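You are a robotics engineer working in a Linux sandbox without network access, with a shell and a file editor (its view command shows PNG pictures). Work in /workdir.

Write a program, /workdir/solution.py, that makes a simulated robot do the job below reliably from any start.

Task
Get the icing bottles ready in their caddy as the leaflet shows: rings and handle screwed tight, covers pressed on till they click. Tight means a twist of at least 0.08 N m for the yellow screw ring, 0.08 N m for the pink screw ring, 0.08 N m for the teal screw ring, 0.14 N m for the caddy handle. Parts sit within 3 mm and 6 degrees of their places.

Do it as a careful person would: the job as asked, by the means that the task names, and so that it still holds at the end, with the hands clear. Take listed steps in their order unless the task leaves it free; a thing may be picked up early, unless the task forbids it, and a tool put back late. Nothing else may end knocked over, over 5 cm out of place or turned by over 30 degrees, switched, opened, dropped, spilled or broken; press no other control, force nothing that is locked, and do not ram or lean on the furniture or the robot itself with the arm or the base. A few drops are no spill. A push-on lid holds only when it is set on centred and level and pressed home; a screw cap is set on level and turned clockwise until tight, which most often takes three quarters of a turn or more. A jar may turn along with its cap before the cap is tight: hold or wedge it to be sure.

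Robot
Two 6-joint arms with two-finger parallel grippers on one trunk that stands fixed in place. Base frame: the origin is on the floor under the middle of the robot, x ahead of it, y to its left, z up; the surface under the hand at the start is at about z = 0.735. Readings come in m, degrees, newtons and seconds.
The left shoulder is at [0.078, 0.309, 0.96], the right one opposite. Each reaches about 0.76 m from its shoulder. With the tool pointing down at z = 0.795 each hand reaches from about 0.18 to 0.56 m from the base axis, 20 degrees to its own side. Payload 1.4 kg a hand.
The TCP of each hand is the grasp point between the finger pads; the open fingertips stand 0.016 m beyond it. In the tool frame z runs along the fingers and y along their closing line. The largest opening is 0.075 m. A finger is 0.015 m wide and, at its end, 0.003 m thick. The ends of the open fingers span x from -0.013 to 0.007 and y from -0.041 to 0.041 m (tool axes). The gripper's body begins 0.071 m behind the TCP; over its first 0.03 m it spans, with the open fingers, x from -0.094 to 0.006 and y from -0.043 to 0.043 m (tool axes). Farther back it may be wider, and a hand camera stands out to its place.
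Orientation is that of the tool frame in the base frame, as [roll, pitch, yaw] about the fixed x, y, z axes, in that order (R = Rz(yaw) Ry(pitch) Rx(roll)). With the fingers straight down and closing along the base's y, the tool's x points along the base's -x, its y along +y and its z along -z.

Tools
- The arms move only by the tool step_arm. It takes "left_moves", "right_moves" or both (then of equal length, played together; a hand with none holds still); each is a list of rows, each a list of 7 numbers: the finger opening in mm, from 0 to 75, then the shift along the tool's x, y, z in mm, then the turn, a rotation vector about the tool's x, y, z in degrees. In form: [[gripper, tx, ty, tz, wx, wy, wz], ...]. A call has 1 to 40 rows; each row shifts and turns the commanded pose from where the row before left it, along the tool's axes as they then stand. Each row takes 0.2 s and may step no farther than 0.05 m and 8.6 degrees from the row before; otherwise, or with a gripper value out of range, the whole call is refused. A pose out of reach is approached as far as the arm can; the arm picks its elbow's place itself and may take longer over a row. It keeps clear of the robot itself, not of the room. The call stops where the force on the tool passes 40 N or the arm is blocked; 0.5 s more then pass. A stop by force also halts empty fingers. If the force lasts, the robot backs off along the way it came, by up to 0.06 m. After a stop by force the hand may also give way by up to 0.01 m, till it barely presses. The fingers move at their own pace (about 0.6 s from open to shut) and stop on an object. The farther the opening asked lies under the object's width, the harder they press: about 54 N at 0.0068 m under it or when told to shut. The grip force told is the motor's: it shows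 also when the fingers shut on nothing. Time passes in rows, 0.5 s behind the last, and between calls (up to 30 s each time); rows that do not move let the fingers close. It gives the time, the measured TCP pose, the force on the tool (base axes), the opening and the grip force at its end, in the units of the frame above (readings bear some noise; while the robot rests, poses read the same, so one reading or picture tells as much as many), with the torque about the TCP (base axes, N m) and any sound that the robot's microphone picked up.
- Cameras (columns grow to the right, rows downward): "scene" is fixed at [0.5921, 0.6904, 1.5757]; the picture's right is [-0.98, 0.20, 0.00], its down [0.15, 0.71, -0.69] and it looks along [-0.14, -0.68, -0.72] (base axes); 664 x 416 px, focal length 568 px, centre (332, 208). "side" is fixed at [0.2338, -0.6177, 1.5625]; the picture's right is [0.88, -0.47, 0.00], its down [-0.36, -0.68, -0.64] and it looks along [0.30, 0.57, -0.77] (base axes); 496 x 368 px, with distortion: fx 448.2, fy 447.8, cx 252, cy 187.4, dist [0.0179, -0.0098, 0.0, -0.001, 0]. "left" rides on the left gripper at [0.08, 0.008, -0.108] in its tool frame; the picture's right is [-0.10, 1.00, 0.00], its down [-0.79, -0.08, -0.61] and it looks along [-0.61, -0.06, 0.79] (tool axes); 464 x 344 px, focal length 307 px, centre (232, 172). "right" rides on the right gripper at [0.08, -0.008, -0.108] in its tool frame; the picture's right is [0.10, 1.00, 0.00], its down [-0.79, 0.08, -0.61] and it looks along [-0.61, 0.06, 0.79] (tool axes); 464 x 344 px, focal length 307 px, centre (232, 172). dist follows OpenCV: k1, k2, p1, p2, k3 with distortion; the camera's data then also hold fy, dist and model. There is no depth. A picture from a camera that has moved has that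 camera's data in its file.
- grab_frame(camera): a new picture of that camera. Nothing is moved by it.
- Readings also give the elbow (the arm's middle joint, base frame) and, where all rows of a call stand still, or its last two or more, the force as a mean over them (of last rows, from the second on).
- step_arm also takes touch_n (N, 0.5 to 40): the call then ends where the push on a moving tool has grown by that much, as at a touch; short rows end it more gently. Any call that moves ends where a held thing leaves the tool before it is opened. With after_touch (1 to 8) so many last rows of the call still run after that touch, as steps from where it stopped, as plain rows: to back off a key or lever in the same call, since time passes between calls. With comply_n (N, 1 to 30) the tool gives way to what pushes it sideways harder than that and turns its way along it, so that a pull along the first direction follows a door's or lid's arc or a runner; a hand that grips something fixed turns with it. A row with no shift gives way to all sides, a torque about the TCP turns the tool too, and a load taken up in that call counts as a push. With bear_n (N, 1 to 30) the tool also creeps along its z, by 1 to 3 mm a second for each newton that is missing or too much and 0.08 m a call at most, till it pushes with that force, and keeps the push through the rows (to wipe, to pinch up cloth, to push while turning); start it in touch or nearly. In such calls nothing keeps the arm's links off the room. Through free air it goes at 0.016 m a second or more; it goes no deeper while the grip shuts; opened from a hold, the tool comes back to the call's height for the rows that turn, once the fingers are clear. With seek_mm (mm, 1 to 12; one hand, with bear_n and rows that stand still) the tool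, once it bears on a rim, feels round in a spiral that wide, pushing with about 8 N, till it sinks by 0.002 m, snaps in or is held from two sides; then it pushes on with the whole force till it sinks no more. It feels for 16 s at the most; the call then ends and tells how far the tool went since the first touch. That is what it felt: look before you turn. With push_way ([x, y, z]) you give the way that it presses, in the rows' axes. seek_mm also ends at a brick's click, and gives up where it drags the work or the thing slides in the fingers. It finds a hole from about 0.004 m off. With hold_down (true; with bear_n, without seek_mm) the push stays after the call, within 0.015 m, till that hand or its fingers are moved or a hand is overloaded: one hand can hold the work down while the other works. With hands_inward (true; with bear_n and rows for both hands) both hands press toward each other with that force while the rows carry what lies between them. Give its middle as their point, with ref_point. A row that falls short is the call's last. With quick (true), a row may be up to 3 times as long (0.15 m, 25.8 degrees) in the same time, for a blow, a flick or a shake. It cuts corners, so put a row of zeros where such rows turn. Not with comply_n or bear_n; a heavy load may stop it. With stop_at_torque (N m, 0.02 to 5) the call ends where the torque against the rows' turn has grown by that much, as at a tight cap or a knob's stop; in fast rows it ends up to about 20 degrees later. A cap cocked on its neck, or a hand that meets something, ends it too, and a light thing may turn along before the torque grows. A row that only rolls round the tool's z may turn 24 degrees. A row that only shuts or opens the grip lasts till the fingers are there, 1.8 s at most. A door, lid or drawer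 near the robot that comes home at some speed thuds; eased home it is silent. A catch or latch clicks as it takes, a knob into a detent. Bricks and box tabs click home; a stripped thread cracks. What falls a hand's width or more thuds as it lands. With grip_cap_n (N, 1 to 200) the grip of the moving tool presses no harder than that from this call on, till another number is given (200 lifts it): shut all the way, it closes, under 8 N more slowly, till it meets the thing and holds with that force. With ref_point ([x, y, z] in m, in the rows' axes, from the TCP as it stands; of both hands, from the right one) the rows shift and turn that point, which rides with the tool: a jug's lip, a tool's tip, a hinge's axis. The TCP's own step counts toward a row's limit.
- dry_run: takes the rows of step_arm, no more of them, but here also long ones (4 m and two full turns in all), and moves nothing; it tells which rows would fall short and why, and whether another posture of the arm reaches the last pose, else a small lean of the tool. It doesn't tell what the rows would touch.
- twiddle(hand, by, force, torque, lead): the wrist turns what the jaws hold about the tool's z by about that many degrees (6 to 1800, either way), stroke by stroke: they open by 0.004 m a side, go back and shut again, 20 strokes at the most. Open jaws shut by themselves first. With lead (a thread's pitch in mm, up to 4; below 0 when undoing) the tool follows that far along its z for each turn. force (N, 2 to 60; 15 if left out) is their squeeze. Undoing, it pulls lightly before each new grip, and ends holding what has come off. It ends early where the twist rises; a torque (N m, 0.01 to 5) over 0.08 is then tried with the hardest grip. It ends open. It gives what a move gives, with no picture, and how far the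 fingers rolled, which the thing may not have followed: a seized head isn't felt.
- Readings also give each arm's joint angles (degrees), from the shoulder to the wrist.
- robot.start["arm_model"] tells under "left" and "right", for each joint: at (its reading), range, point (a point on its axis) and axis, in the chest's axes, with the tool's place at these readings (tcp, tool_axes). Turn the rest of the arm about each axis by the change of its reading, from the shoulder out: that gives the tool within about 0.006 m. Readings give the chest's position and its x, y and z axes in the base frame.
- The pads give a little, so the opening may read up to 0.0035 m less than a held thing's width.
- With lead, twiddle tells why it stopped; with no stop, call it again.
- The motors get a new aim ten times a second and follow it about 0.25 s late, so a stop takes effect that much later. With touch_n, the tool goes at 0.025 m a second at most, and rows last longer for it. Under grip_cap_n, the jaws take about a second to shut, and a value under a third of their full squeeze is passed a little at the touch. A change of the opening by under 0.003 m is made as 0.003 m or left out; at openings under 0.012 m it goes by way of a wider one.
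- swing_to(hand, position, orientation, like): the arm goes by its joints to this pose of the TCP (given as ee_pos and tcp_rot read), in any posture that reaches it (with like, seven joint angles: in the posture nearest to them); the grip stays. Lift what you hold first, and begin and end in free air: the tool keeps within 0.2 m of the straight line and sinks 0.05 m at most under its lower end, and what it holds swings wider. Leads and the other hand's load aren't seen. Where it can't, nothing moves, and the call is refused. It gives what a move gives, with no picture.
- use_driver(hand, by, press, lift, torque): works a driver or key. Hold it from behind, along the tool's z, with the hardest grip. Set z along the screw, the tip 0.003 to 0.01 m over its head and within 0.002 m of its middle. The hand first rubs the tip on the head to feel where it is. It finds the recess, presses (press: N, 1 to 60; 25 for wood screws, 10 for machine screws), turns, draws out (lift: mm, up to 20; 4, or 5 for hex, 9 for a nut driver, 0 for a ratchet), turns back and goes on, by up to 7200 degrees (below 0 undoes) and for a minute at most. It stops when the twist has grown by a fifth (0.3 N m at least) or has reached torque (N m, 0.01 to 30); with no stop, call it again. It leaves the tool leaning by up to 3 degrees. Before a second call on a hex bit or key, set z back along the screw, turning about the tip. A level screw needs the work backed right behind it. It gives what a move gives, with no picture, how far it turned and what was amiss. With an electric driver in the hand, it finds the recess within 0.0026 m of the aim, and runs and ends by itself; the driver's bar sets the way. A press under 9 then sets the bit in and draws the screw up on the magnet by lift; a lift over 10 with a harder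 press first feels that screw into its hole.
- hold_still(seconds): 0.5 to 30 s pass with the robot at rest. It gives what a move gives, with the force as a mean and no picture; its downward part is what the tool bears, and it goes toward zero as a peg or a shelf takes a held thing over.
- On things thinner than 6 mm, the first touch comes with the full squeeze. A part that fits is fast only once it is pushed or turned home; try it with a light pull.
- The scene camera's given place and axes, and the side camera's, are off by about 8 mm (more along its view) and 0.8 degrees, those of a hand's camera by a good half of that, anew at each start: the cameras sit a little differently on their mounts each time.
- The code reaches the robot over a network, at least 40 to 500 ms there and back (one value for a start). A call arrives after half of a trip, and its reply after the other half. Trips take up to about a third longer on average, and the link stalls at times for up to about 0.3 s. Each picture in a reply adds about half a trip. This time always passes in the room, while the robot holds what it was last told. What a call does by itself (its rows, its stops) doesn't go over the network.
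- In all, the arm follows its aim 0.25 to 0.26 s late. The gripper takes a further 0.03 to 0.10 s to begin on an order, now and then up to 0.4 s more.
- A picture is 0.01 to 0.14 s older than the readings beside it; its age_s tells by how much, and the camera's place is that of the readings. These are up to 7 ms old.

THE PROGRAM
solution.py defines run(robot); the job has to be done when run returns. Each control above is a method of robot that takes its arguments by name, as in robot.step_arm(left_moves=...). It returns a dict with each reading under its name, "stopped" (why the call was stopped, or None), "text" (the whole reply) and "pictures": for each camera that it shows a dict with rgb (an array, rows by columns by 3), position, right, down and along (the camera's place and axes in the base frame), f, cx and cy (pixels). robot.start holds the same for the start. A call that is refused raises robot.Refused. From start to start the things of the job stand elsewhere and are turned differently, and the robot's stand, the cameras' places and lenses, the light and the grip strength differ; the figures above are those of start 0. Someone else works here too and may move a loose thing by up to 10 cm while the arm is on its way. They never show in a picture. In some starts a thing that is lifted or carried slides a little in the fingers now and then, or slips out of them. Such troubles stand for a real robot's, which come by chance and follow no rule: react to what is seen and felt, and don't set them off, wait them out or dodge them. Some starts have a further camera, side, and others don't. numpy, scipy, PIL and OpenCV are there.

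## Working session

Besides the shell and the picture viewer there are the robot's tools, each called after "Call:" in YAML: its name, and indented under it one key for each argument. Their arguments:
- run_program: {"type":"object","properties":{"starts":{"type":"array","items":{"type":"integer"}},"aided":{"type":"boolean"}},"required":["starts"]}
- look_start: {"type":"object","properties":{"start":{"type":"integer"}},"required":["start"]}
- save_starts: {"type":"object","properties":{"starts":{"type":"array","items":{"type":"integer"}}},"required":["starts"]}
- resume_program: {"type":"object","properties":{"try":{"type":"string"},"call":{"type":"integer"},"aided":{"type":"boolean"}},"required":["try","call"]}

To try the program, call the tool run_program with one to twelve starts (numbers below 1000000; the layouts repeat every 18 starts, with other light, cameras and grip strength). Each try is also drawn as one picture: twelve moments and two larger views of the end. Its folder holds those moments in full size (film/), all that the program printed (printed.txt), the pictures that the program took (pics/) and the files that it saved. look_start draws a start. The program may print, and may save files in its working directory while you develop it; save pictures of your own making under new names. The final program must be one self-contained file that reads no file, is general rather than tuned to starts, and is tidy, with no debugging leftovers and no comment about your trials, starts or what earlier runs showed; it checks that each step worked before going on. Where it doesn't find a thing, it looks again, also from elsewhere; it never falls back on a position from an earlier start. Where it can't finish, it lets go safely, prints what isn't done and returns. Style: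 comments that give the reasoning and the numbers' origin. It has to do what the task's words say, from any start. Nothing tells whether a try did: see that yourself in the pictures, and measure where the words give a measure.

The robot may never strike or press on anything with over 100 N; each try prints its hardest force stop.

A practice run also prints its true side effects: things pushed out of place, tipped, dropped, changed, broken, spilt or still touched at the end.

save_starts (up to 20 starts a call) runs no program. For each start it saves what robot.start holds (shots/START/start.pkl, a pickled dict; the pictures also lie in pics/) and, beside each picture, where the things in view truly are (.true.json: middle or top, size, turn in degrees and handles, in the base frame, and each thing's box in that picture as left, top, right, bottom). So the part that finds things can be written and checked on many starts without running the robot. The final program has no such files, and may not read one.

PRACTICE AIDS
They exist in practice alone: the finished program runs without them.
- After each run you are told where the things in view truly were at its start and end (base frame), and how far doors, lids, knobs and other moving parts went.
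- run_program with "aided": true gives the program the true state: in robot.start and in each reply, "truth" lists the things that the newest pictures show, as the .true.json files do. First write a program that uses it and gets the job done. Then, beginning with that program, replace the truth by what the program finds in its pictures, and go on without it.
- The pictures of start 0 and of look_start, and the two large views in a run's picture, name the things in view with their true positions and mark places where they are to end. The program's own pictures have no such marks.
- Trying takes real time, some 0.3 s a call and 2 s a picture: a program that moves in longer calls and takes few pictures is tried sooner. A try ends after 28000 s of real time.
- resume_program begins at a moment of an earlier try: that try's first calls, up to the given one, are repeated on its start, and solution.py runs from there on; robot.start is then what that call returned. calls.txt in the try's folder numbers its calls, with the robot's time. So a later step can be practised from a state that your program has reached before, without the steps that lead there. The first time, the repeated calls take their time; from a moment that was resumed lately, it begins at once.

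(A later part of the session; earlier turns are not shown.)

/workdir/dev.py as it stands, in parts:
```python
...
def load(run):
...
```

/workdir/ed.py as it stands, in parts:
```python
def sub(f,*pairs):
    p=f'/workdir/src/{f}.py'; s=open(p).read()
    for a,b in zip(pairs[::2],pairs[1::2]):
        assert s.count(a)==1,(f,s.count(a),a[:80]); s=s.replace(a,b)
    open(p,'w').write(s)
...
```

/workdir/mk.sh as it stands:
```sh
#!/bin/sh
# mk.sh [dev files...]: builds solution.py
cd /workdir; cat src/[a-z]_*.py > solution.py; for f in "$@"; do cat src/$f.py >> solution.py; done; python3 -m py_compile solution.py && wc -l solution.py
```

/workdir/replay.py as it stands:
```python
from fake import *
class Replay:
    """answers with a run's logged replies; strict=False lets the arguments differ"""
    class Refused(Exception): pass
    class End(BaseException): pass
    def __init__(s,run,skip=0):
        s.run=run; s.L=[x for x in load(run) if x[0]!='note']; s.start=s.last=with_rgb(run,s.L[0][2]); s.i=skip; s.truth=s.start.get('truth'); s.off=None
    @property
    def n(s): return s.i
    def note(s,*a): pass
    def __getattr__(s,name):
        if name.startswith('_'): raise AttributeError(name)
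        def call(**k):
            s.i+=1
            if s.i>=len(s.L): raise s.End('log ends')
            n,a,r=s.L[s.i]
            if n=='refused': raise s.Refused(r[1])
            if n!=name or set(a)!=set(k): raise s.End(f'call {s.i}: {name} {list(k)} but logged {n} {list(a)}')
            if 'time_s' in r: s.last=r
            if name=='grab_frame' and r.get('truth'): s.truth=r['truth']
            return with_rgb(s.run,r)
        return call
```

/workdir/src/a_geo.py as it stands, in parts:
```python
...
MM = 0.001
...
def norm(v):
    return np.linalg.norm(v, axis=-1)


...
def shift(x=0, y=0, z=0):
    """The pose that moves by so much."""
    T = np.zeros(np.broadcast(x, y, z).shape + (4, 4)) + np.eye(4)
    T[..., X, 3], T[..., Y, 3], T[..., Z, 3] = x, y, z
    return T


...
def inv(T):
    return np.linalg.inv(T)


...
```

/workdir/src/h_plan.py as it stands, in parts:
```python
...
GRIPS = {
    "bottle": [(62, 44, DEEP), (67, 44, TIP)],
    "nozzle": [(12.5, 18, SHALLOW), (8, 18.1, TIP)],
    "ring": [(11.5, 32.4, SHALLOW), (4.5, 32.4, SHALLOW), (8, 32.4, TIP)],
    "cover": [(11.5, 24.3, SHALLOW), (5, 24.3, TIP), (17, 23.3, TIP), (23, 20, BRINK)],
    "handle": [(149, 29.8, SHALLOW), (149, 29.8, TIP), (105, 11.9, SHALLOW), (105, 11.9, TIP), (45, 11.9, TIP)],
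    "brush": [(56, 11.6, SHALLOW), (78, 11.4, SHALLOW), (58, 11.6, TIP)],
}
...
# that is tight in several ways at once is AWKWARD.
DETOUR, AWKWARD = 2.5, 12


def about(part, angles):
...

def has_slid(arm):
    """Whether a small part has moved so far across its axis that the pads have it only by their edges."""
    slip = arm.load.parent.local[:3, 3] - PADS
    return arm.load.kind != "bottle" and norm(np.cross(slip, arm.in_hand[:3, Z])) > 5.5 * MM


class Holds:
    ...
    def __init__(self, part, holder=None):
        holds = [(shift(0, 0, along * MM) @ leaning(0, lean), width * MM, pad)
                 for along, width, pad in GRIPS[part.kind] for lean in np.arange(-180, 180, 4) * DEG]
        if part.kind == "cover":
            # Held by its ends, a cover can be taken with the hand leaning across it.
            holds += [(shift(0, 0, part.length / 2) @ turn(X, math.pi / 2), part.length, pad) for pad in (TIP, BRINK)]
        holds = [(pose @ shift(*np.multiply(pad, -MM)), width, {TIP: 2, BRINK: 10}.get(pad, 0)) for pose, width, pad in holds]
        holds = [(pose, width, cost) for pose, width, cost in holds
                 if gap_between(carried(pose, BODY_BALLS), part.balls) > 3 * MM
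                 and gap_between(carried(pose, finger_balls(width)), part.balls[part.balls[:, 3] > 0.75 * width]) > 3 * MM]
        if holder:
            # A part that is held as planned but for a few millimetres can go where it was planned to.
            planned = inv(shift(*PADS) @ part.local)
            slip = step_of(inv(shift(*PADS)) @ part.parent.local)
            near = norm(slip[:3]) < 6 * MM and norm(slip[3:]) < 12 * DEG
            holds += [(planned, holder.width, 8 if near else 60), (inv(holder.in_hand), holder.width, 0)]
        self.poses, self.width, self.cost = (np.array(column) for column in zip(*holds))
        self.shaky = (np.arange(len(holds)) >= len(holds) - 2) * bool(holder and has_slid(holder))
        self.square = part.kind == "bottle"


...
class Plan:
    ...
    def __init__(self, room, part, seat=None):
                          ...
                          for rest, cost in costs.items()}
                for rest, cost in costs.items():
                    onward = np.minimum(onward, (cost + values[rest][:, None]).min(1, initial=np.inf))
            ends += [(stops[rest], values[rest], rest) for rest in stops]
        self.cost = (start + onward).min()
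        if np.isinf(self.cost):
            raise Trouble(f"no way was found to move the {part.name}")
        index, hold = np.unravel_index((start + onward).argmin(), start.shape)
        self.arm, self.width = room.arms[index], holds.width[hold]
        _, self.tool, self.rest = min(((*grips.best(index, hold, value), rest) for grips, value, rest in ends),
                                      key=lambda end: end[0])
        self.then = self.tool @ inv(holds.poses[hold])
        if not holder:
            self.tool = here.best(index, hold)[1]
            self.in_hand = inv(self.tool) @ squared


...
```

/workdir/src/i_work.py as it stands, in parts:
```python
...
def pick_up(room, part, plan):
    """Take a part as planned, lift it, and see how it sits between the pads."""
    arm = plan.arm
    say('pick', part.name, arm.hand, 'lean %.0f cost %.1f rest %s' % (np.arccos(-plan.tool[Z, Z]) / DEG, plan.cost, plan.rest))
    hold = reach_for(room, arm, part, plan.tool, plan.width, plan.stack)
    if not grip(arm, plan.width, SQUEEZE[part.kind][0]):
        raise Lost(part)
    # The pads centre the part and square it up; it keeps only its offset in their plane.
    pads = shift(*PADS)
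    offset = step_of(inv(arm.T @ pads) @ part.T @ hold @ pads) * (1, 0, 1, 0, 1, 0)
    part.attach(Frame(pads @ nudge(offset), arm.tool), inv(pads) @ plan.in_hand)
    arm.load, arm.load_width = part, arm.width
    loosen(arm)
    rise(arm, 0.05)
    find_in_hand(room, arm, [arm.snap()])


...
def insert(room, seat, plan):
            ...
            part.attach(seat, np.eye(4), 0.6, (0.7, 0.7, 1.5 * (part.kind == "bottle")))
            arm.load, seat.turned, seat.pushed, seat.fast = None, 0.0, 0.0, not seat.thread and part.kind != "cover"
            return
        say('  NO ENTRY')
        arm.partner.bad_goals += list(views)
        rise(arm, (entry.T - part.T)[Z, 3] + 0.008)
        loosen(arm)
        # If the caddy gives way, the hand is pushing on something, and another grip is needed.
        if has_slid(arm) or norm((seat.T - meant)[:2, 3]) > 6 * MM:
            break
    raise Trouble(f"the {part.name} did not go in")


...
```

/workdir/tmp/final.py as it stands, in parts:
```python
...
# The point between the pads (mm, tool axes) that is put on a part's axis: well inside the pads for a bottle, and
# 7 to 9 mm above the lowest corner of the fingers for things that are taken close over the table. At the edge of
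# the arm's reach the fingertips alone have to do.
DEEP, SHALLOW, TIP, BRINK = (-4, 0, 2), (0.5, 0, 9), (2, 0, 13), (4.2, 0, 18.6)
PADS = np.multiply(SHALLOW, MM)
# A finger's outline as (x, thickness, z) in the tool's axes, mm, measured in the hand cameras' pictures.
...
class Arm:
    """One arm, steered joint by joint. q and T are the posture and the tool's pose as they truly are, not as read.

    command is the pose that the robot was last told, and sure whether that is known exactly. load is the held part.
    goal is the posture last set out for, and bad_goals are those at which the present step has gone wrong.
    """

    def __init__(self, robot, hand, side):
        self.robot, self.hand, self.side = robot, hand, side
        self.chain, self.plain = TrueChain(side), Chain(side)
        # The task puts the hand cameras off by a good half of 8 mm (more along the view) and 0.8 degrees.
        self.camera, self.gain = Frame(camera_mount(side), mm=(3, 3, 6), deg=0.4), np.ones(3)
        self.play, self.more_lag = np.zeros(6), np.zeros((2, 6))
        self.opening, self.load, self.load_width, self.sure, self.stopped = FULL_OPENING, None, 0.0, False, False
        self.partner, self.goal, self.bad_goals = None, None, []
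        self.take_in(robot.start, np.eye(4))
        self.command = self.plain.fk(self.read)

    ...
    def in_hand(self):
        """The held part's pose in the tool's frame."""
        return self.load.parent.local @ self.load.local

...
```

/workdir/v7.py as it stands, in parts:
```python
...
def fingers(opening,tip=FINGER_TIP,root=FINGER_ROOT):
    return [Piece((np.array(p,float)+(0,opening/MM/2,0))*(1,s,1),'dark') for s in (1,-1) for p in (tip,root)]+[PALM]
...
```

```bash
cd /workdir; cat x16.py; echo ------; cat w8.py; echo ------; cat r3.py; echo ------; cat r5.py; echo -----; cat src/spy.py src/go.py; cat ed.py
```

```text
from x12 import *
seeds=[int(l.split()[0]) for l in open('tmp/bad_seeds.txt')]
base={k:list(v) for k,v in GRIPS.items()}
V={'base':{}, 'a':{'ring':[(13.5,32.4,TIP)],'nozzle':[(14,18,TIP)],'handle':[(12,15.9,TIP)],'bottle':[(72,44,TIP)]},
   'b':{'ring':[(16,32.4,TIP)],'nozzle':[(18,16.5,TIP)],'handle':[(149,29.8,BRINK)],'bottle':[(70,44,BRINK)]},
   'c':{'ring':[(14,32.4,(3,0,15))],'nozzle':[(15,17.5,(3,0,15))],'handle':[(149,29.8,(3,0,15))],'bottle':[(70,44,(3,0,15))]}}
for seed in seeds[int(sys.argv[1])::2]:
    room=layout(seed)
    for p in room.parts[1:]:
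        if reach(p)<.6: continue
        loose=[o for o in room.parts[1:]]; res=[]
        for tag,more in V.items():
            for k in base: GRIPS[k]=base[k]+more.get(k,[])
            H.clear(); res.append(cost(room,p,loose))
            if res[0]<np.inf: break
        if res[0]==np.inf: print(seed,p.kind,'%.0f'%(reach(p)/MM),np.round(res),'gap to caddy %.0f'%((norm((p.middle-room.parts[0].middle)[:2])-.094)/MM),flush=True)
------
from r3 import *
pitch=float(sys.argv[1])
for s in sys.argv[2:]:
    room=room_of(s)
    for a in room.arms: a.chain.correct(np.radians([0,0,0,pitch,0,0])-a.chain.zero)
    print(s,pitch,' | '.join(virtual(room)),flush=True)
------
from r2 import *
import time
def room_of(s,robot=None):
    fs=sorted(glob.glob(f'/workdir/runs/*_start{s}/ck00_*'))
    if fs: room=undump(fs[-1],robot)
    else:
        room,pics=undump(f'/workdir/runs/011_start{s}/survey.pkl',robot); room.doubts=[]; map_table(room,pics); room.margin=0.025
    room.parts=[Part(p.kind,p.colour).lay(p.parent.local,p.rest) for p in room.parts]
    for a,b in zip(room.arms,room.arms[::-1]): a.partner=b; a.goal=None; a.bad_goals=[]; a.sure=True
    room.moved=[]
    return room
def virtual(room):
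    out=[]
    for seat in seats_in_order(room.parts):
        p=seat.part; s=p.kind[:2]+':'; t=time.time()
        try:
            for k in range(4):
                P=Plan(room,p,seat); a=P.arm; lean=lambda T:np.arccos(-T[2,2])/DEG
                if k==0: s+='%.1f '%P.cost
                s+='%s%.0f'%(a.hand[0],lean(P.tool))+('w%.0f'%(P.width/MM) if p.kind in('handle',) or P.width>0.03 and p.kind=='cover' else ''); a.load=p; a.width=P.width; p.attach(Frame(shift(*PADS),Frame(P.tool)),inv(P.tool@shift(*PADS))@p.T)
                P=Plan(room,p,seat); a.load=None; s+='>%.0f'%lean(P.tool)
                if P.rest is None: break
                s+='s%d '%P.rest; p.lay(P.then@inv(RESTS[p.kind][P.rest][0]),P.rest)
        except Trouble as e: s+='FAIL'
        for a in room.arms: a.load=None
        p.attach(seat,np.eye(4)); out.append(s+(' (%.0fs)'%(time.time()-t) if time.time()-t>15 else ''))
    return out
if __name__=='__main__':
  for s in sys.argv[1:]:
    print(s,' | '.join(virtual(room_of(s))[3:]),flush=True)
------
from r3 import *
os.chdir('/workdir/tmp'); f=Fake(G,0); f.truth=None; f.r['time_s']=0; f.seen={}
room=room_of(sys.argv[1],f) if len(sys.argv)<4 else undump(glob.glob('/workdir/runs/%s/ck%02d_*'%(sys.argv[2],int(sys.argv[3])))[0],f); f.adopt(room)
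def examine(room,pictures,parts,reaches=None):
    pairs=[(p,b) for b in parts for p in pictures]; fit(pairs,room.parts,()); return {p:1 for p in parts}
G['examine']=examine; _fit=G['fit']; G['fit']=lambda pairs,others=(),reaches=():_fit(pairs,others,())
def grip(arm,width,sq): arm.set_fingers(width); return True
G['grip']=grip; f.r.update({h+'_grip_force':0 for h in('left','right')}); G['dump']=lambda *a:0; f.r['heard']='snap'
_sf=Arm.set_fingers
def set_fingers(arm,opening,**k): _sf(arm,arm.width if arm.load and opening==0 else opening,**k)
Arm.set_fingers=set_fingers
_stroke=G['stroke']
def stroke(arm,seat,angle):
    f.r[arm.hand+'_wrist_torque']=[0,0,0.5*(seat.turned>seat.thread)]; return _stroke(arm,seat,angle)
G['stroke']=stroke; G['Room']=lambda r:room; G['survey']=lambda r:[]; G['_log'][0]=open('/workdir/tmp/say%s.txt'%sys.argv[1],'w')
t=time.time(); G['_run'](f); print(f.t,f.n,time.time()-t)
-----
import pickle as _pk, traceback as _tb, time as _time, os as _os, sys as _sys, types as _ty
class Spy:
    """development only: logs every call"""
    def __init__(s,robot):
        s._r=robot; s.start=robot.start; s.Refused=robot.Refused; s._f=open('log.pkl','wb'); s.n=0; s.seen={}; s.last=robot.start; s.truth=robot.start.get('truth'); s._put('start',{},robot.start)
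    def _put(s,name,k,r):
        r=dict(r); r['cpu']=_time.process_time(); r['n']=s.n
        if 'time_s' in r: s.last=r
        if r.get('truth') and name=='grab_frame': s.truth=r['truth']
        for t in r.get('truth') or []:
            if s.n<140: s.seen[t['name'],tuple(t['centre'])]=t
        if 'pictures' in r: r['pictures']={c:{a:b for a,b in d.items() if a!='rgb'} for c,d in r['pictures'].items()}
        _pk.dump((name,k,r),s._f); s._f.flush()
    def note(s,tag,data=None): _pk.dump(('note',tag,data),s._f)
    def __getattr__(s,name):
        f=getattr(s._r,name)
        def call(**k):
            try: r=f(**k)
            except s.Refused as e:
                _pk.dump(('refused',name,(k,str(e))),s._f); raise
            s.n+=1; s._put(name,k,r); return r
        return call
class _P(_pk.Pickler):
    def persistent_id(s,o):
        if isinstance(o,type) and globals().get(o.__name__) is o: return o.__name__
        if type(o).__name__ in('Spy','Fake','Replay'): return 'robot'
    def reducer_override(s,o):
        if type(o).__name__=='Picture': return (_blank,(type(o),),dict(o.__dict__,maps={}))
        if globals().get(type(o).__name__) is type(o): return (_blank,(type(o),),o.__dict__)
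        return NotImplemented
import copyreg as _cr
def _blank(c): return object.__new__(c)
class _P(_P):
    def persistent_id(s,o): return '_blank' if o is _blank else super().persistent_id(o)
def dump(o,f): _P(open(f,'wb')).dump(o)
def undump(f,robot=None):
    class U(_pk.Unpickler):
        def persistent_load(s,p): return robot if p=='robot' else globals()[p]
    return U(open(f,'rb')).load()
_log=[None]
def say(*a):
    if _log[0] is None: _log[0]=open('say.txt','w')
    print(*a,file=_log[0],flush=True)
U6=np.repeat([MM,DEG],3); np.set_printoptions(precision=1,suppress=True,linewidth=200,floatmode='fixed')
_NAMES={'bottle caddy':'caddy','piping nozzle':'nozzle','nozzle cover':'cover','caddy handle':'handle','nozzle brush':'brush'}
def tname(t): return _NAMES.get(t['name'],t['name'].replace(' icing','').replace(' screw',''))
def true_of(robot,part,fresh=False):
    T=[t for t in (robot.last.get('truth') if fresh else robot.truth) or [] if tname(t)==part.name]
    return min(T,key=lambda t:norm(part.middle-t['centre'])) if T else None
def tstr(robot,part,fresh=False):
    t=true_of(robot,part,fresh)
    return '-' if t is None else '%s y%d t%d foot %.0f'%((part.middle-t['centre'])/MM,t['yaw'],t['tilt'],(t['foot_top_z'][0]-TABLE_Z)/MM)
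_nfit=[0]
def say_fit(room,pairs,support):
    robot=room.arms[0].robot; pics=list(dict.fromkeys(p for p,_ in pairs)); parts=list(dict.fromkeys(b for _,b in pairs))
    say('   fit@%d'%robot.n,' '.join('%s %s'%(b.kind[:3],'/'.join('%.2f(%d)'%(s.mean() if len(s) else 0,len(s)) for (p,c),s in zip(pairs,support) if c is b)) for b in parts if hasattr(b,'kind')),'fix',*[p.frame.parent.local[:3,3]/MM for p in pics],'| err',tstr(robot,parts[0]))
    _os.makedirs('fits',exist_ok=True)
    for k,pic in enumerate(pics):
        im=cv2.resize(pic.rgb,None,fx=2,fy=2,interpolation=cv2.INTER_CUBIC)
        for b in parts:
            P=outline(pic,b,room.bodies,3)[0]
            for p in pic.project(apply(b.T,P))[0]: cv2.circle(im,(int((p[0]*2+.5)*16),int((p[1]*2+.5)*16)),12,(255,0,0),-1,cv2.LINE_AA,4)
        cv2.imwrite('fits/%04d_%d.jpg'%(robot.n,k),im[::-1,::-1,::-1])

Arm.force=property(lambda s:np.array(s.reply[s.hand+"_contact_force"]))
def say_step(room,seats):
    robot=room.arms[0].robot; i=14-len(seats); room.seats=seats
    if i==0: say('survey errors',*[tstr_all(robot,p) for p in room.parts])
    dump(room,'ck%02d_%d.pkl'%(i,robot.n)); say('== step',i,seats[0].part.name,'t %.0f'%robot.last['time_s'],'call',robot.n)
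def tstr_all(robot,part):
    T=[t for t in robot.seen.values() if tname(t)==part.name]
    return '%.0f'%(min(norm((part.middle-t['centre'])[:2]) for t in T)/MM) if T else '-'
_run=run
def run(robot):
    try: _run(Spy(robot))
    except Exception as e: say(_tb.format_exc()); print(repr(e))
def sub(f,*pairs):
    p=f'/workdir/src/{f}.py'; s=open(p).read()
    for a,b in zip(pairs[::2],pairs[1::2]):
        assert s.count(a)==1,(f,s.count(a),a[:80]); s=s.replace(a,b)
    open(p,'w').write(s)
def fn(f,start,end,new):
    """replace from the line that starts with `start` up to (not incl.) the one that starts with `end` (None: end of file)"""
    p=f'/workdir/src/{f}.py'; s=open(p).read(); assert s.count('\n'+start)==1,(f,start,s.count('\n'+start))
    i=s.index('\n'+start)+1; j=len(s) if end is None else s.index('\n'+end,i)+1
    open(p,'w').write(s[:i]+new+s[j:])
```

```bash
cd /workdir; cat src/f_find.py src/g_survey.py
```

```text
# ---------------------------------------------------------------- finding parts in pictures

# The corners of the part of the table that the arms can reach.
WORK_AREA = np.array([(0.12, -0.62), (0.86, 0.62)])


def shows(pic, look, uv):
    """0 to 1: how much the picture has of a look at some pixels."""
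    return pick(pic.map(look), uv) / 255 * ((uv > 0) & (uv < pic.size - 1)).all(-1)


def marks_seen(pic, part, poses):
    """For each of many poses, 0 to 1: how well the picture bears out the part's marks."""
    return np.mean([shows(pic, look, pic.project(apply(poses, points))[0]).mean(1) for look, points in part.marks], 0)


def patches(pic, part, rest):
    """Places on the table where a patch in the picture has the colour and about the size of the part."""
    look, points = part.marks[0]
    points = apply(RESTS[part.kind][rest][0], points)
    size = norm(points[:, None] - points).max()
    mask = cv2.morphologyEx((pic.map(look) > 128).astype(np.uint8), cv2.MORPH_CLOSE, np.ones((3, 3)))
    _, _, stats, centres = cv2.connectedComponentsWithStats(mask)
    places = pic.on_level(centres, TABLE_Z + points[:, Z].mean())
    depth = pic.project(places)[1]
    span = stats[:, 2:4].max(1) * depth / pic.f / size
    good = ((stats[:, 4] >= 5) & (depth < 0.65) & (span > 0.35) & (span < 2.2)
            & (places[:, :2] > WORK_AREA[0]).all(1) & (places[:, :2] < WORK_AREA[1]).all(1))
    return places[good][in_sight(pic, places[good], pic.hiders)]


def guesses(pictures, part, rest, place):
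    """The few spots near a place where the part's marks fit best, each turned in a clearly different way."""
    local, period = RESTS[part.kind][rest]
    points = apply(local, part.marks[0][1])
    centre = points.mean(0)
    far = max(norm((apply(local, marks) - centre)[:, :2]).max() for _, marks in part.marks)
    steps = np.linspace(-1, 1, 11) * (0.006 + 0.15 * norm(points - centre).max())
    x, y, yaw = grid(place[X] + steps, place[Y] + steps, np.arange(0, period * DEG + 1e-6, min(15 * DEG, 0.005 / far)))
    spots = shift(x, y, TABLE_Z) @ turn(Z, yaw) @ shift(*-centre[:2])
    score = np.mean([marks_seen(pic, part, spots @ local) for pic in pictures], 0)
    enough, period = max(0.35, score.max() - 0.12), max(period, 1) * DEG
    for _ in range(4):
        best = score.argmax()
        if score[best] >= enough:
            yield spots[best]
        score = score * (np.abs(wrap(yaw - yaw[best], period)) > period / 9)


def proof(pic, part, support, others):
    """0 to 1: how well a picture agrees with the part's outline and with each of its marks, and shows the table round it."""
    P, N, _ = outline(pic, part, others)
    if len(P) < 16:
        return 0.0
    uv, depth = pic.project(apply(part.T, P))
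    beyond = uv + N * np.maximum(4, 4 * MM * pic.f / depth)[:, None]
    bare = in_sight(pic, pic.on_level(beyond, TABLE_Z), [part] + list(others) + pic.hiders)
    ground = np.max([shows(pic, look, beyond) for look in ["table", "glare"] + ["brown"] * (part.kind == "brush")], 0)
    around = (ground[bare].sum() + 1) / (bare.sum() + 2)
    marks = [shows(pic, look, pic.project(apply(part.T, points))[0]).mean() + 0.05 for look, points in part.marks]
    return (support.mean() * np.prod(marks) ** (1 / len(marks))) ** 0.5 * around


def stands_free(pictures, part, others):
    """0 to 1: whether the pictures together show bare table all round a part, as they don't round a bit of a big thing."""
    line = np.vstack([lathe([(radius + 7 * MM, TABLE_Z)], 24, (x, y)) for x, y, _, radius in carried(part.T, part.balls)])
    posts = [post for each in [part] + list(others) for post in each.posts]
    line = line[gap_to_posts(np.column_stack([line, 0 * line[:, X]])[:, None], posts) > 6 * MM]
    bare = np.max([shows(pic, "table", pic.project(line)[0]) for pic in pictures], 0)
    return min(1, (bare.sum() + 1) / (0.9 * len(bare) + 1)) ** 2


def candidates(pictures, kind, colour, others, rests=(0,)):
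    """Every distinct thing in the pictures that might be such a part, as (proof, part), the best first."""
    found, probe = [], Part(kind, colour)
    for rest in rests:
        seen = [(pic, place) for pic in pictures for place in patches(pic, probe, rest)
                if not any(covers(other, place) for other in others)]
        seen.sort(key=lambda entry: norm(entry[0].eye - entry[1]))
        while seen:
            same = [norm(place - seen[0][1]) < 0.012 + 0.1 * probe.width for _, place in seen]
            group = [entry for entry, near in zip(seen, same) if near][:3]
            seen = [entry for entry, near in zip(seen, same) if not near]
            for spot in guesses([pic for pic, _ in group], probe, rest, np.mean([place for _, place in group], 0)):
                part = Part(kind, colour).lay(spot, rest)
                fit([(pic, part) for pic, _ in group], others, (6, 3))
                views = [pic for pic in pictures if in_sight(pic, apply(part.T, part.marks[0][1]), pic.hiders).mean() > 0.5]
                pairs = [(pic, part) for pic in sorted(views, key=lambda pic: norm(pic.eye - part.middle))[:6]]
                proofs = [proof(pic, part, support, others) for (pic, _), support in zip(pairs, fit(pairs, others, (3,)))]
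                free = stands_free(views, part, others) if views and kind not in ("caddy", "bottle", "brush") else 1
                found.append((free * np.mean(sorted(proofs)[-2:] or 0), part))
    distinct = []
    for score, part in sorted(found, key=lambda entry: -entry[0]):
        if all(norm(part.middle - old.middle) > 0.018 for _, old in distinct):
            distinct.append((score, part))
    return distinct


def covers(part, place):
    """Whether a place lies within the part's footprint. The brush's includes the near end of its stand."""
    stand = 34 * MM * (part.kind == "brush" and part.rest == 0)
    return gap_to_posts(np.array([[place[X], place[Y], TABLE_Z, 0]]), part.posts) < stand


# ---------------------------------------------------------------- getting to know the robot and the table

# How far each joint may be off its reading (deg). Together they turn the hand by the 2 to 6 degrees that the task states.
JOINT_ERRORS = np.radians([0.6, 0.5, 0.9, 1.8, 1.5, 2.5])
# The leaflet's parts besides the caddy: kind, colour and number. The plainest come first, as they rule out places for the rest.
KIT = ([("bottle", colour, 1) for colour in POCKETS] + [("brush", None, 1), ("handle", None, 1)]
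       + [("ring", colour, 1) for colour in POCKETS] + [("cover", None, 3), ("nozzle", None, 3)])
# The least proof that counts as having found a part: over what glints and other things score, about half of a clear find.
ENOUGH = {"caddy": 0.3, "bottle": 0.2, "brush": 0.17, "handle": 0.25, "ring": 0.33, "cover": 0.33, "nozzle": 0.3}
# The corners of the part of the table that the cameras are pointed at; their pictures take in the rim round it.
SEARCH_AREA = (0.2, -0.5), (0.79, 0.51)
# The mesh of the table's map.
CELL = 4 * MM


def cells_in(low, high, spacing):
    """A mesh of points on the table."""
    return np.column_stack(grid(np.arange(low[X], high[X], spacing), np.arange(low[Y], high[Y], spacing), TABLE_Z))


def in_order(arm, postures):
    """The postures, each time the one nearest to where the arm is."""
    postures = list(postures)
    while postures:
        yield postures.pop(int(np.argmin([np.abs(q - arm.q).max() for q in postures])))


def covering_views(room, cells, count, used=()):
    """For each free arm, postures whose pictures together show the cells well, each from several places and none as in used."""
    x, y, z, heading, lean = grid(np.arange(0.2, 0.6, 0.05), np.arange(-0.5, 0.51, 0.06), (0.95, 0.99, 1.04),
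                                  np.arange(-75, 76, 25) * DEG, np.arange(-40, 21, 15) * DEG)
    options, cameras = [], []
    free = [arm for arm in room.arms if not arm.load]
    for arm in free:
        q = arm.chain.ik(shift(x, y, z) @ leaning(heading, lean))
        q = q[arm.chain.joint_room(q) > 5 * DEG]
        q = q[room.clearance(arm, q) > room.margin]
        options += [(arm, posture) for posture in q]
        cameras.append(arm.chain.fk(q) @ arm.camera.local)
    cameras = np.vstack(cameras)
    eyes, Q = cameras[:, :3, 3], apply(inv(cameras), cells)
    u, v = np.moveaxis(Q[..., :2] / np.maximum(Q[..., 2:], MM) * 307, -1, 0)
    # Shut fingers hide a wedge that begins 40 pixels above the picture's middle.
    worth = (np.abs(u) < 210) & (np.abs(v) < 150) & (np.abs(u) > 0.66 * (v + 65))
    worth = worth * ramp(-norm(Q), -0.55, -0.3) * ramp((eyes[:, Z:] - TABLE_Z) / norm(Q), 0.4, 0.7)
    need, fresh, chosen = np.ones(len(cells)), np.ones(len(eyes)), []
    for eye in used:
        fresh *= 0.5 + 0.5 * ramp(norm(eyes - eye), 0.02, 0.08)
    for _ in range(count):
        best = (worth @ need ** 2 * fresh).argmax()
        need *= 1 - 0.5 * worth[best]
        fresh *= 0.4 + 0.6 * ramp(norm(eyes - eyes[best]), 0.02, 0.1)
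        chosen.append(options[best])
    return {arm: [q for owner, q in chosen if owner is arm] for arm in free}


def look_over(room, cells, count, used=(), finger_pictures=None):
    """Pictures that show the cells. With finger_pictures, a few with the fingers apart are added to that list."""
    pictures = []
    for arm, postures in covering_views(room, cells, count, used).items():
        openings = [] if finger_pictures is None else [60 * MM, 12 * MM, 28 * MM, 44 * MM, FULL_OPENING]
        for q in in_order(arm, postures):
            room.travel(arm, q)
            if openings:
                arm.set_fingers(openings.pop())
                finger_pictures.append((arm.snap(), arm.tool))
            if arm.opening > 0:
                arm.set_fingers(0)
            pictures.append(arm.snap())
    return pictures


def look_round(room, arm, target):
    """Seven pictures of a place from postures that differ as much as they can in every joint."""
    q, eyes = room.views(arm, target, 100, np.arange(0.24, 0.45, 0.03))
    distance = norm(eyes - target)
    zenith = np.arccos((eyes - target)[:, Z] / distance)
    chosen = []
    for _ in range(7):
        novelty = np.min([np.abs(q - old).sum(1) for old in chosen], 0) if chosen else -2 * zenith
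        chosen.append(q[(3 * distance - 0.7 * novelty + 4 * np.maximum(zenith - 55 * DEG, 0)).argmin()])
    pictures = []
    for posture in in_order(arm, chosen):
        room.travel(arm, posture)
        pictures.append(arm.snap())
    return pictures


def caddy_in(pictures):
    """The caddy as the one picture that shows it best has it, or None."""
    found = [entry for pic in pictures for entry in candidates([pic], "caddy", None, [])[:1]]
    score, caddy = max(found, key=lambda entry: entry[0], default=(0, None))
    return caddy if score > ENOUGH["caddy"] else None


def adjust(room, pairs, others, reaches):
    """Fit the arms' and cameras' errors together with the parts' places."""
    for arm in room.arms:
        arm.chain.sigma = JOINT_ERRORS
        arm.camera.expect(2, 0.4)
    support = fit(pairs + room.finger_pairs, others, reaches)
    for arm in room.arms:
        arm.chain.sigma = np.zeros(6)
        arm.camera.expect()
    return support[:len(pairs)]


def sighting(pic, caddy):
    """The pixel at which the caddy's middle truly shows, from the shift of its outline that best encloses brown."""
    P, N, K = outline(pic, caddy)
    uv, N = pic.project(apply(caddy.T, P[K == 0]))[0], N[K == 0]
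    moves = np.column_stack(grid(*[np.arange(-100, 101, 4)] * 2))
    score = sum(np.sign(inset) * shows(pic, "brown", uv - inset * N + moves[:, None]).sum(1) for inset in (-12, -5, 5, 12))
    return pic.project(caddy.middle)[0] + moves[score.argmax()]


def adjust_roughly(room, views, caddy):
    """Bring the caddy's middle to where it shows. The joints may be off by more than a fit to edges can make up."""
    spot, seen = caddy.parent.local, np.array([sighting(pic, caddy) for pic in views])

    def misses(errors):
        for arm, own in zip(room.arms, errors[2:].reshape(2, 6)):
            arm.chain.correct(own * JOINT_ERRORS - arm.chain.zero)
        caddy.parent.local = shift(*errors[:2] * 0.03) @ spot
        # A sighting is good to about 4 pixels, or else quite wrong.
        miss = (np.array([pic.project(caddy.middle)[0] for pic in views]) - seen) / 4
        return np.r_[(miss / (1 + norm(miss)[:, None] ** 2) ** 0.25).ravel(), errors]

    misses(least_squares(misses, np.zeros(14)).x)


def calibrate(room, pictures):
    """Find the caddy, and from it how each arm's joints are off. Returns the caddy and its pictures."""
    for _ in range(3):
        caddy = caddy_in(pictures[::-1][:30])
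        # With no caddy in sight yet, the middle of the table is looked at from all sides.
        target = caddy.middle if caddy else np.r_[WORK_AREA.mean(0), TABLE_Z]
        views = [pic for arm in room.arms for pic in look_round(room, arm, target)]
        caddy, pictures = caddy_in(views), pictures + views
        if caddy:
            adjust_roughly(room, views, caddy)
            adjust_roughly(room, views, caddy)
            caddy = caddy_in(views)
        if caddy:
            caddy.parent.expect((30, 30, 0.3), (0, 0, 8))
            support = adjust(room, [(pic, caddy) for pic in views], (), (20, 14, 10, 6, 6, 3, 2))
            # For each arm, most pictures have to bear the fit out well.
            if np.median(np.reshape([s.mean() if len(s) else 0 for s in support], (2, -1)), 1).min() > 0.27:
                caddy.parent.expect((4, 4, 0.3), (0, 0, 3))
                return caddy, views
    raise Trouble("the caddy was not found")


def best_views(pictures, part, others, count):
    """The nearest pictures that show a part."""
    seen = [pic for pic in pictures if in_sight(pic, part.middle[None], pic.hiders + [p for p in others if p is not part])[0]]
    return sorted(seen, key=lambda pic: norm(pic.eye - part.middle))[:count]


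def find_kit(pictures, caddy):
    """The parts that the pictures show, the names of those they don't, and the places of finds that are in doubt."""
    parts, missing, doubtful = [caddy], [], []
    for kind, colour, count in KIT:
        # Things of another kit lie farther off, so of two likely finds the one nearer to the caddy is preferred.
        found = sorted(((score - max(0, norm(part.middle - caddy.middle) - 0.42), part)
                        for score, part in candidates(pictures, kind, colour, parts)), key=lambda entry: -entry[0])
        scores = [score for score, _ in found] + [0] * (count + 1)
        if scores[count - 1] < 1.25 * max(ENOUGH[kind], scores[count]):
            doubtful += [part.middle for _, part in found[count - 1:count + 1]]
        say('  kit', kind, colour, ' '.join('%.2f' % s for s in scores[:count + 1]))
        taken = [part for score, part in found[:count] if score > ENOUGH[kind]]
        parts += taken
        missing += [Part(kind, colour).name] * (count - len(taken))
    return parts, missing, doubtful


def map_table(room, pictures):
    """Note where the table is free, and put posts where something stands that is no part of the job."""
    cells = cells_in(*WORK_AREA, CELL)
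    shape = len(set(cells[:, X])), len(set(cells[:, Y]))
    bare = np.zeros(len(cells))
    for pic in pictures:
        uv, depth = pic.project(cells)
        bare = np.maximum(bare, shows(pic, "table", uv) * (depth > 0.1) * (depth < 0.7))
    posts = [post for part in room.parts if part.kind != "brush" for post in part.posts]
    under_parts = gap_to_posts(np.column_stack([cells, 0 * bare])[:, None], posts) < 10 * MM
    free = cv2.morphologyEx(((bare > 0.6) | under_parts).reshape(shape).astype(np.uint8), cv2.MORPH_CLOSE, np.ones((3, 3)))
    _, labels, stats, _ = cv2.connectedComponentsWithStats(cv2.morphologyEx(free, cv2.MORPH_OPEN, np.ones((5, 5))))
    free = (labels == 1 + stats[1:, 4].argmax()).astype(np.uint8)
    room.free_table = CELL * cv2.distanceTransform(np.pad(free, 1), cv2.DIST_L2, 5)[1:-1, 1:-1]
    table = cv2.fillConvexPoly(0 * free, cv2.convexHull(cv2.findNonZero(np.uint8(room.free_table > 0.025))), 1)
    clutter = cv2.morphologyEx(cv2.dilate(table, np.ones((5, 5))) * (1 - free), cv2.MORPH_OPEN, np.ones((3, 3)))
    room.fixtures = []
    for contour in cv2.findContours(clutter, cv2.RETR_EXTERNAL, cv2.CHAIN_APPROX_SIMPLE)[0]:
        corners = WORK_AREA[0] + CELL * cv2.boxPoints(cv2.minAreaRect(contour))[:, ::-1]
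        short, long = sorted(corners[[1, 3]] - corners[0], key=norm)
        middle, half = corners.mean(0), (long - unit(long) * norm(short) * 0.8) / 2
        # The leaflets lie behind the far wall. Of the rest the brush's stand is the tallest near the parts, at 36 mm.
        if middle[X] < 0.72:
            room.fixtures.append((*(middle - half), *(middle + half), norm(short) / 2 + CELL / 2, TABLE_Z + 0.038))


def survey(room):
    """Calibrate, find every part and map the table. Returns the names of the parts that weren't found."""
    cells, room.finger_pairs = cells_in(*SEARCH_AREA, 0.03), []
    pictures = look_over(room, cells, 18, finger_pictures=room.finger_pairs)
    for arm in room.arms:
        own = [pic for pic in pictures if pic.frame.frame is arm.camera]
        arm.gain = white_balance(own)
        for pic in own:
            pic.gain = np.float32(arm.gain)
    fit(room.finger_pairs, reaches=(30, 20, 12, 8, 5, 3, 2))
    caddy, views = calibrate(room, pictures)
    pictures += views
    # What is missing or in doubt is looked for again, from places not yet used.
    for attempt in range(4):
        with held_fast(pic.frame.parent for pic in pictures):
            room.parts, missing, doubtful = find_kit(pictures, caddy)
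        if attempt == 3 or not missing and (attempt or not doubtful):
            break
        if doubtful:
            pictures += look_over(room, np.array(doubtful), len(doubtful) + 2, [pic.eye for pic in pictures])
        if missing:
            pictures += look_over(room, cells, 10, [pic.eye for pic in pictures])
    pairs = [(pic, part) for part in room.parts for pic in best_views(pictures, part, room.parts, 14 if part is caddy else 5)]
    adjust(room, pairs, room.parts, (4, 3, 2))
    map_table(room, pictures)
    room.margin = 25 * MM
    return missing
```

```bash
cd /workdir; ./mk.sh spy go; cat r2.py | head -30; cat x12.py; (timeout 550 python3 w8.py 0 0 2 4 6 8 > tmp/base_a.txt 2>&1 &); timeout 550 python3 w8.py 0 12 1 3 5 7 > tmp/base_b.txt 2>&1; sleep 15; cat tmp/base_a.txt tmp/base_b.txt
```

```text
2537 solution.py
from replay import *
G=lib('spy','go'); globals().update({k:v for k,v in G.items() if not k.startswith('__') and k not in('load','runs')})
NAMES={'bottle caddy':'caddy','piping nozzle':'nozzle','nozzle cover':'cover','caddy handle':'handle','nozzle brush':'brush'}
def tname(t): return NAMES.get(t['name'],t['name'].replace(' icing','').replace(' screw',''))
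def topview(room,s=2):
    im=cv2.resize(np.dstack([(room.free_table>0)*120+np.minimum(room.free_table*1500,100)]*3).astype('uint8'),None,fx=s,fy=s,interpolation=cv2.INTER_NEAREST)
    px=lambda x,y:(int((y-WORK_AREA[0,1])/CELL*s),int((x-WORK_AREA[0,0])/CELL*s))
    for posts,c in((room.fixtures,(255,0,0)),([p for q in room.parts for p in q.posts],(0,0,255))):
        for p in posts: cv2.line(im,px(*p[:2]),px(*p[2:4]),c,max(1,int(2*p[4]/CELL*s)))
    return np.ascontiguousarray(im[::-1,::-1])
if __name__=='__main__':
  ims=[]
  for run in runs(11):
    if not os.path.exists(f'runs/{run}/survey.pkl'): continue
    room,pics=undump(f'runs/{run}/survey.pkl'); tr=load(run)[0][2]['truth']
    print(run[9:],' '.join('%s%.1f'%(p.kind[0],min([norm(p.middle[:2]-t['centre'][:2])/MM for t in tr if tname(t)==p.name] or [-1])) for p in room.parts))
    map_table(room,pics); ims.append(topview(room))
  mont(ims[:6],2,'tmp/p.png')
from r3 import *
IDS=[[x for x in list(range(300,312))+list(range(100,112))+list(range(18)) if x%18==s and glob.glob(f'/workdir/runs/*_start{x}/ck00_*')][0] for s in range(18)]
def off(room): return [p for p in room.parts if p.kind=='brush'][0].middle[:2]-(0.391,0.295)
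POS={}
for s in IDS:
    r=room_of(s)
    for p in r.parts: POS.setdefault(p.kind,[]).append(p.middle[:2]-off(r))
reach=lambda p:min(norm(p.middle[:2]-(0.06,v)) for v in(.3,-.3))
def layout(seed):
    rng=np.random.default_rng(seed); room=room_of(IDS[seed%18]); b=off(room)
    fixed=[p for p in room.parts if p.kind in('caddy','brush')]; done=list(fixed)
    for p in [p for p in room.parts if p not in fixed]:
        while True:
            m=POS[p.kind][rng.integers(len(POS[p.kind]))]+rng.normal(0,.04,2)
            if not(.285<m[0]<.70 and -.36<m[1]<.36): continue
            T=turn(Z,rng.uniform(0,7)); p.lay(shift(0,0,TABLE_Z)@T,0); p.lay(shift(*(m+b-p.middle[:2]),TABLE_Z)@T,0)
            if reach(p)>.715: continue
            if gap_to_posts(carried(p.T,p.balls)[None]*(1,1,0,1),room.fixtures+[q for o in done for q in o.posts])[0]<.016: continue
            break
        done.append(p)
    for a in room.arms: a.chain.correct(rng.normal(0,1,6)*JOINT_ERRORS-a.chain.zero)
    return room
H={}
def cost(room,p,but=()):
    if p.kind not in H: H[p.kind]=Holds(p)
    return first_grips(room,p,H[p.kind],but)[0].cost.min(initial=np.inf)
if __name__=='__main__':
  for seed in range(int(sys.argv[1]),int(sys.argv[2])):
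    room=layout(seed); out=[]
    for t in seats_in_order(room.parts):
        p=t.part; c=cost(room,p)
        if c>12:
            r0=layout(seed); p0=r0.parts[room.parts.index(p)]
            out.append('%s d%.0f c%.0f first%.0f noloose%.0f caddy%.0f none%.0f'%(p.kind,reach(p)/MM,c,cost(r0,p0),cost(room,p,[o for o in room.parts[1:] if o.rest is not None]),cost(room,p,room.parts[1:]),cost(room,p,room.parts)))
        p.attach(t,np.eye(4))
    print(seed,' | '.join(out),flush=True)
0 0.0 bo:2.8 l44>44 | bo:0.8 l12>12 | bo:1.0 l16>16 | no:2.2 r32>32 | no:3.0 r44>44 | no:1.7 l32>32 | ri:2.0 r36>36 | ri:1.5 r28>28 | ri:0.8 r16>16 | co:6.0 r34>64 | co:3.3 r33>64 | co:3.1 r33>64 | ha:5.4 l5w12>5s0 l31w30>56 | br:1.0 l4>4
2 0.0 bo:2.0 l32>32 | bo:0.9 l16>16 | bo:1.8 l28>28 | no:2.1 l32>32 | no:0.9 l8>8 | no:1.2 r20>20 | ri:2.4 l40>40 | ri:2.0 r36>36 | ri:3.7 r48>48 | co:15.8 l54>54s0 l33>64 (17s) | co:6.1 r5>5s0 r33>64 (17s) | co:3.1 r33>64 | ha:6.5 l16w12>13s0 l31w30>56 | br:1.1 l8>8
4 0.0 bo:3.6 l52>52 | bo:1.6 l28>28 | bo:8.3 r64>64 | no:3.5 r48>48 | no:1.5 l28>28 | no:1.5 r28>28 | ri:4.5 r48>48 | ri:2.6 r40>40 | ri:1.6 r32>32 | co:7.6 r1>1s0 r33>64 (22s) | co:6.1 r3>3s0 r33>64 (16s) | co:10.7 r41w31>7s0 r33>64 (18s) | ha:5.7 l11w30>11s0 l31w30>56 | br:2.0 l32>32
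6 0.0 bo:0.9 l4>4 | bo:0.8 l8>8 | bo:0.7 l4>4 | no:2.9 r44>44 | no:1.8 r28>28 | no:0.5 l4>4 | ri:2.4 l40>40 | ri:1.1 l16>16 | ri:0.7 l0>0 | co:6.5 r3>3s0 r33>64 (26s) | co:11.0 l47>47s0 r33>64 (25s) | co:3.2 r33>64 | ha:5.4 l33w30>56 | br:1.1 l0>0
12 0.0 bo:4.3 r56>56 | bo:0.7 l8>8 | bo:1.2 l16>16 | no:0.8 r8>8 | no:0.7 r16>16 | no:0.7 r4>4 | ri:1.2 r24>24 | ri:0.5 r8>8 | ri:0.7 r8>8 | co:6.3 r1>1s0 r33>64 (17s) | co:6.9 r25>25s0 r33>64 (21s) | co:3.6 r33>64 | ha:5.8 l18w30>72 | br:1.2 l8>8
1 0.0 bo:1.4 r24>24 | bo:1.5 l28>28 | bo:1.6 r28>28 | no:1.0 l16>16 | no:1.4 r24>24 | no:0.7 r8>8 | ri:1.3 r28>28 | ri:0.7 l8>8 | ri:0.6 r12>12 | co:6.3 r7>7s0 r33>64 (19s) | co:3.1 r33>64 | co:5.0 r49>48 | ha:4.5 r15w30>76 | br:0.9 l4>4
3 0.0 bo:1.5 l20>20 | bo:0.8 l8>8 | bo:0.7 l8>8 | no:1.0 r12>12 | no:0.7 l4>4 | no:0.9 l20>20 | ri:1.1 r20>20 | ri:0.6 r12>12 | ri:0.8 r16>16 | co:7.5 r33>33s0 l33>64 (22s) | co:3.4 r33>64 | co:3.2 r33>64 | ha:6.3 l23w12>21s0 r31w30>56 | br:1.0 l4>4
5 0.0 bo:1.3 l20>20 | bo:0.9 l12>12 | bo:2.7 l44>44 | no:1.2 l16>16 | no:2.3 r40>40 | no:2.6 r40>40 | ri:1.4 l28>28 | ri:1.8 r32>32 | ri:3.4 r48>48 | co:6.6 r13>13s0 l33>64 (24s) | co:3.2 r33>64 | co:6.3 r11>11s0 l33>64 (26s) | ha:7.1 l20w30>88 | br:1.1 l4>4
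7 0.0 bo:2.2 r20>20 | bo:1.2 l20>20 | bo:1.5 l24>24 | no:0.8 r12>12 | no:1.5 r28>28 | no:0.8 r8>8 | ri:0.8 r16>16 | ri:2.3 r32>32 | ri:0.5 r8>8 | co:5.6 r50>48 | co:5.4 l50>48 | co:6.2 r7>7s0 r33>64 (21s) | ha:5.6 r5w12>5s0 r31w30>56 | br:1.2 l12>12
```

```bash
cd /workdir; cp -r src old/src_023; python3 - <<'E'
from ed import *
sub('c_arm',
'''# 7 to 9 mm above the lowest corner of the fingers for things that are taken close over the table. At the edge of
# the arm's reach the fingertips alone have to do.
DEEP, SHALLOW, TIP, BRINK = (-4, 0, 2), (0.5, 0, 9), (2, 0, 13), (4.2, 0, 18.6)
''','''# 7 to 9 mm above the lowest corner of the fingers for things that are taken close over the table. Toward the end of
# the arm's reach less and less of the fingertips has to do.
DEEP, SHALLOW, TIP, EDGE, BRINK = (-4, 0, 2), (0.5, 0, 9), (2, 0, 13), (3, 0, 15), (4.2, 0, 18.6)
''',
'''    command is the pose that the robot was last told, and sure whether that is known exactly. load is the held part.
    goal is''','''    command is the pose that the robot was last told, and sure whether that is known exactly. load is the held part,
    and by_tips tells that it was taken with the very ends of the fingers.
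    goal is''',
'''        self.partner, self.goal, self.bad_goals = None, None, []
''','''        self.by_tips, self.partner, self.goal, self.bad_goals = False, None, None, []
''')
sub('h_plan',
'''    "bottle": [(62, 44, DEEP), (67, 44, TIP)],
    "nozzle": [(12.5, 18, SHALLOW), (8, 18.1, TIP)],
    "ring": [(11.5, 32.4, SHALLOW), (4.5, 32.4, SHALLOW), (8, 32.4, TIP)],
''','''    "bottle": [(62, 44, DEEP), (67, 44, TIP), (70, 44, EDGE)],
    "nozzle": [(12.5, 18, SHALLOW), (8, 18.1, TIP), (15, 17.5, EDGE)],
    "ring": [(11.5, 32.4, SHALLOW), (4.5, 32.4, SHALLOW), (8, 32.4, TIP), (14, 32.4, EDGE)],
''',
'''    "handle": [(149, 29.8, SHALLOW), (149, 29.8, TIP), (105, 11.9, SHALLOW), (105, 11.9, TIP), (45, 11.9, TIP)],
''','''    "handle": [(149, 29.8, SHALLOW), (149, 29.8, TIP), (149, 29.8, EDGE), (105, 11.9, SHALLOW), (105, 11.9, TIP),
               (45, 11.9, TIP)],
''',
'''DETOUR, AWKWARD = 2.5, 12
''','''DETOUR, AWKWARD = 2.5, 12
PAD_COSTS = {DEEP: 0, SHALLOW: 0, TIP: 2, EDGE: 14, BRINK: 10}
''',
'''def has_slid(arm):
    """Whether a small part has moved so far across its axis that the pads have it only by their edges."""
    slip = arm.load.parent.local[:3, 3] - PADS
    return arm.load.kind != "bottle" and norm(np.cross(slip, arm.in_hand[:3, Z])) > 5.5 * MM
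''','''def is_shaky(arm):
    """Whether the pads have a part only by their edges: it was taken so, or it is small and has slid across its axis."""
    slip = arm.load.parent.local[:3, 3] - PADS
    return arm.by_tips or arm.load.kind != "bottle" and norm(np.cross(slip, arm.in_hand[:3, Z])) > 5.5 * MM
''',
'''        holds = [(pose @ shift(*np.multiply(pad, -MM)), width, {TIP: 2, BRINK: 10}.get(pad, 0)) for pose, width, pad in holds]
        holds = [(pose, width, cost) for pose, width, cost in holds
''','''        holds = [(pose @ shift(*np.multiply(pad, -MM)), width, pad) for pose, width, pad in holds]
        holds = [(pose, width, PAD_COSTS[pad], pad in (EDGE, BRINK)) for pose, width, pad in holds
''',
'''            holds += [(planned, holder.width, 8 if near else 60), (inv(holder.in_hand), holder.width, 0)]
        self.poses, self.width, self.cost = (np.array(column) for column in zip(*holds))
        self.shaky = (np.arange(len(holds)) >= len(holds) - 2) * bool(holder and has_slid(holder))
''','''            holds += [(pose, holder.width, cost, is_shaky(holder))
                      for pose, cost in ((planned, 8 if near else 60), (inv(holder.in_hand), 0))]
        self.poses, self.width, self.cost, self.shaky = (np.array(column) for column in zip(*holds))
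''',
'''        self.arm, self.width = room.arms[index], holds.width[hold]
''','''        self.arm, self.width, self.shaky = room.arms[index], holds.width[hold], holds.shaky[hold]
''')
sub('i_work',
'''    arm.load, arm.load_width = part, arm.width
''','''    arm.load, arm.load_width, arm.by_tips = part, arm.width, plan.shaky
''',
'if has_slid(arm) or','if is_shaky(arm) or')
E
sed -i 's/a.partner=b; a.goal=None;/a.partner=b; a.by_tips=False; a.goal=None;/; s/a.load=p; a.width=P.width;/a.load=p; a.by_tips=P.shaky; s+="!"*bool(P.shaky); a.width=P.width;/' r3.py
./mk.sh spy go; (timeout 550 python3 w8.py 0 0 2 4 6 8 > tmp/new_a.txt 2>&1 &); timeout 550 python3 w8.py 0 12 1 3 5 7 > tmp/new_b.txt 2>&1; sleep 25; cat tmp/base_a.txt tmp/base_b.txt | sed 's/ ([0-9]*s)//g' | sort > tmp/A; cat tmp/new_a.txt tmp/new_b.txt | sed 's/ ([0-9]*s)//g'| sort > tmp/B; diff tmp/A tmp/B
```

```text
2540 solution.py
```

```bash
cd /workdir; cat tmp/B | cut -c1-250 | head -3; cat x15.py; cat tmp/bad_seeds.txt | head -40; wc -l tmp/bad_seeds.txt
```

```text
0 0.0 bo:2.8 l44>44 | bo:0.8 l12>12 | bo:1.0 l16>16 | no:2.2 r32>32 | no:3.0 r44>44 | no:1.7 l32>32 | ri:2.0 r36>36 | ri:1.5 r28>28 | ri:0.8 r16>16 | co:6.0 r34>64 | co:3.3 r33>64 | co:3.1 r33>64 | ha:5.4 l5w12>5s0 l31w30>56 | br:1.0 l4>4
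1 0.0 bo:1.4 r24>24 | bo:1.5 l28>28 | bo:1.6 r28>28 | no:1.0 l16>16 | no:1.4 r24>24 | no:0.7 r8>8 | ri:1.3 r28>28 | ri:0.7 l8>8 | ri:0.6 r12>12 | co:6.3 r7>7s0 r33>64 | co:3.1 r33>64 | co:5.0 r49>48 | ha:4.5 r15w30>76 | br:0.9 l4>4
12 0.0 bo:4.3 r56>56 | bo:0.7 l8>8 | bo:1.2 l16>16 | no:0.8 r8>8 | no:0.7 r16>16 | no:0.7 r4>4 | ri:1.2 r24>24 | ri:0.5 r8>8 | ri:0.7 r8>8 | co:6.3 r1>1s0 r33>64 | co:6.9 r25>25s0 r33>64 | co:3.6 r33>64 | ha:5.8 l18w30>72 | br:1.2 l8>8
from x12 import *
def hold(room,p,P):
    a=P.arm; a.load=p; a.width=P.width; p.attach(Frame(shift(*PADS),Frame(P.tool)),inv(P.tool@shift(*PADS))@P.tool@P.in_hand)
def play(room):
    seats=seats_in_order(room.parts); out=[]
    while seats:
        for p,P in iter(lambda:next_aside(room,seats),None):
            if P.arm.load: room.moved.append(p); P.arm.load=None; p.lay(P.then@inv(RESTS[p.kind][P.rest][0]),P.rest); out.append('->%s r%d'%((p.middle[:2]/MM).round(),P.rest))
            else: out.append('%d:%s%s c%.0f'%(14-len(seats),p.kind,(p.middle[:2]/MM).round(),P.cost)); hold(room,p,P)
        t=seats.pop(0); c=cost(room,t.part)
        if c>12: out.append('%s %s'%(t.part.kind,'FAIL' if np.isinf(c) else 'c%.0f'%c))
        t.part.attach(t,np.eye(4))
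    return ' '.join(out)
if __name__=='__main__':
    for seed in sys.argv[1:]:
        t=time.time(); print(seed,play(layout(int(seed))),'(%.0fs)'%(time.time()-t),flush=True)
146
148
232
256
304
308
312
376
38
398
400
418
436
447
448
454
470
472
488
560
574
580
603
628
70
704
718
722
736
742
76
760
826
886
902
916
94
958
976
992
40 tmp/bad_seeds.txt
```

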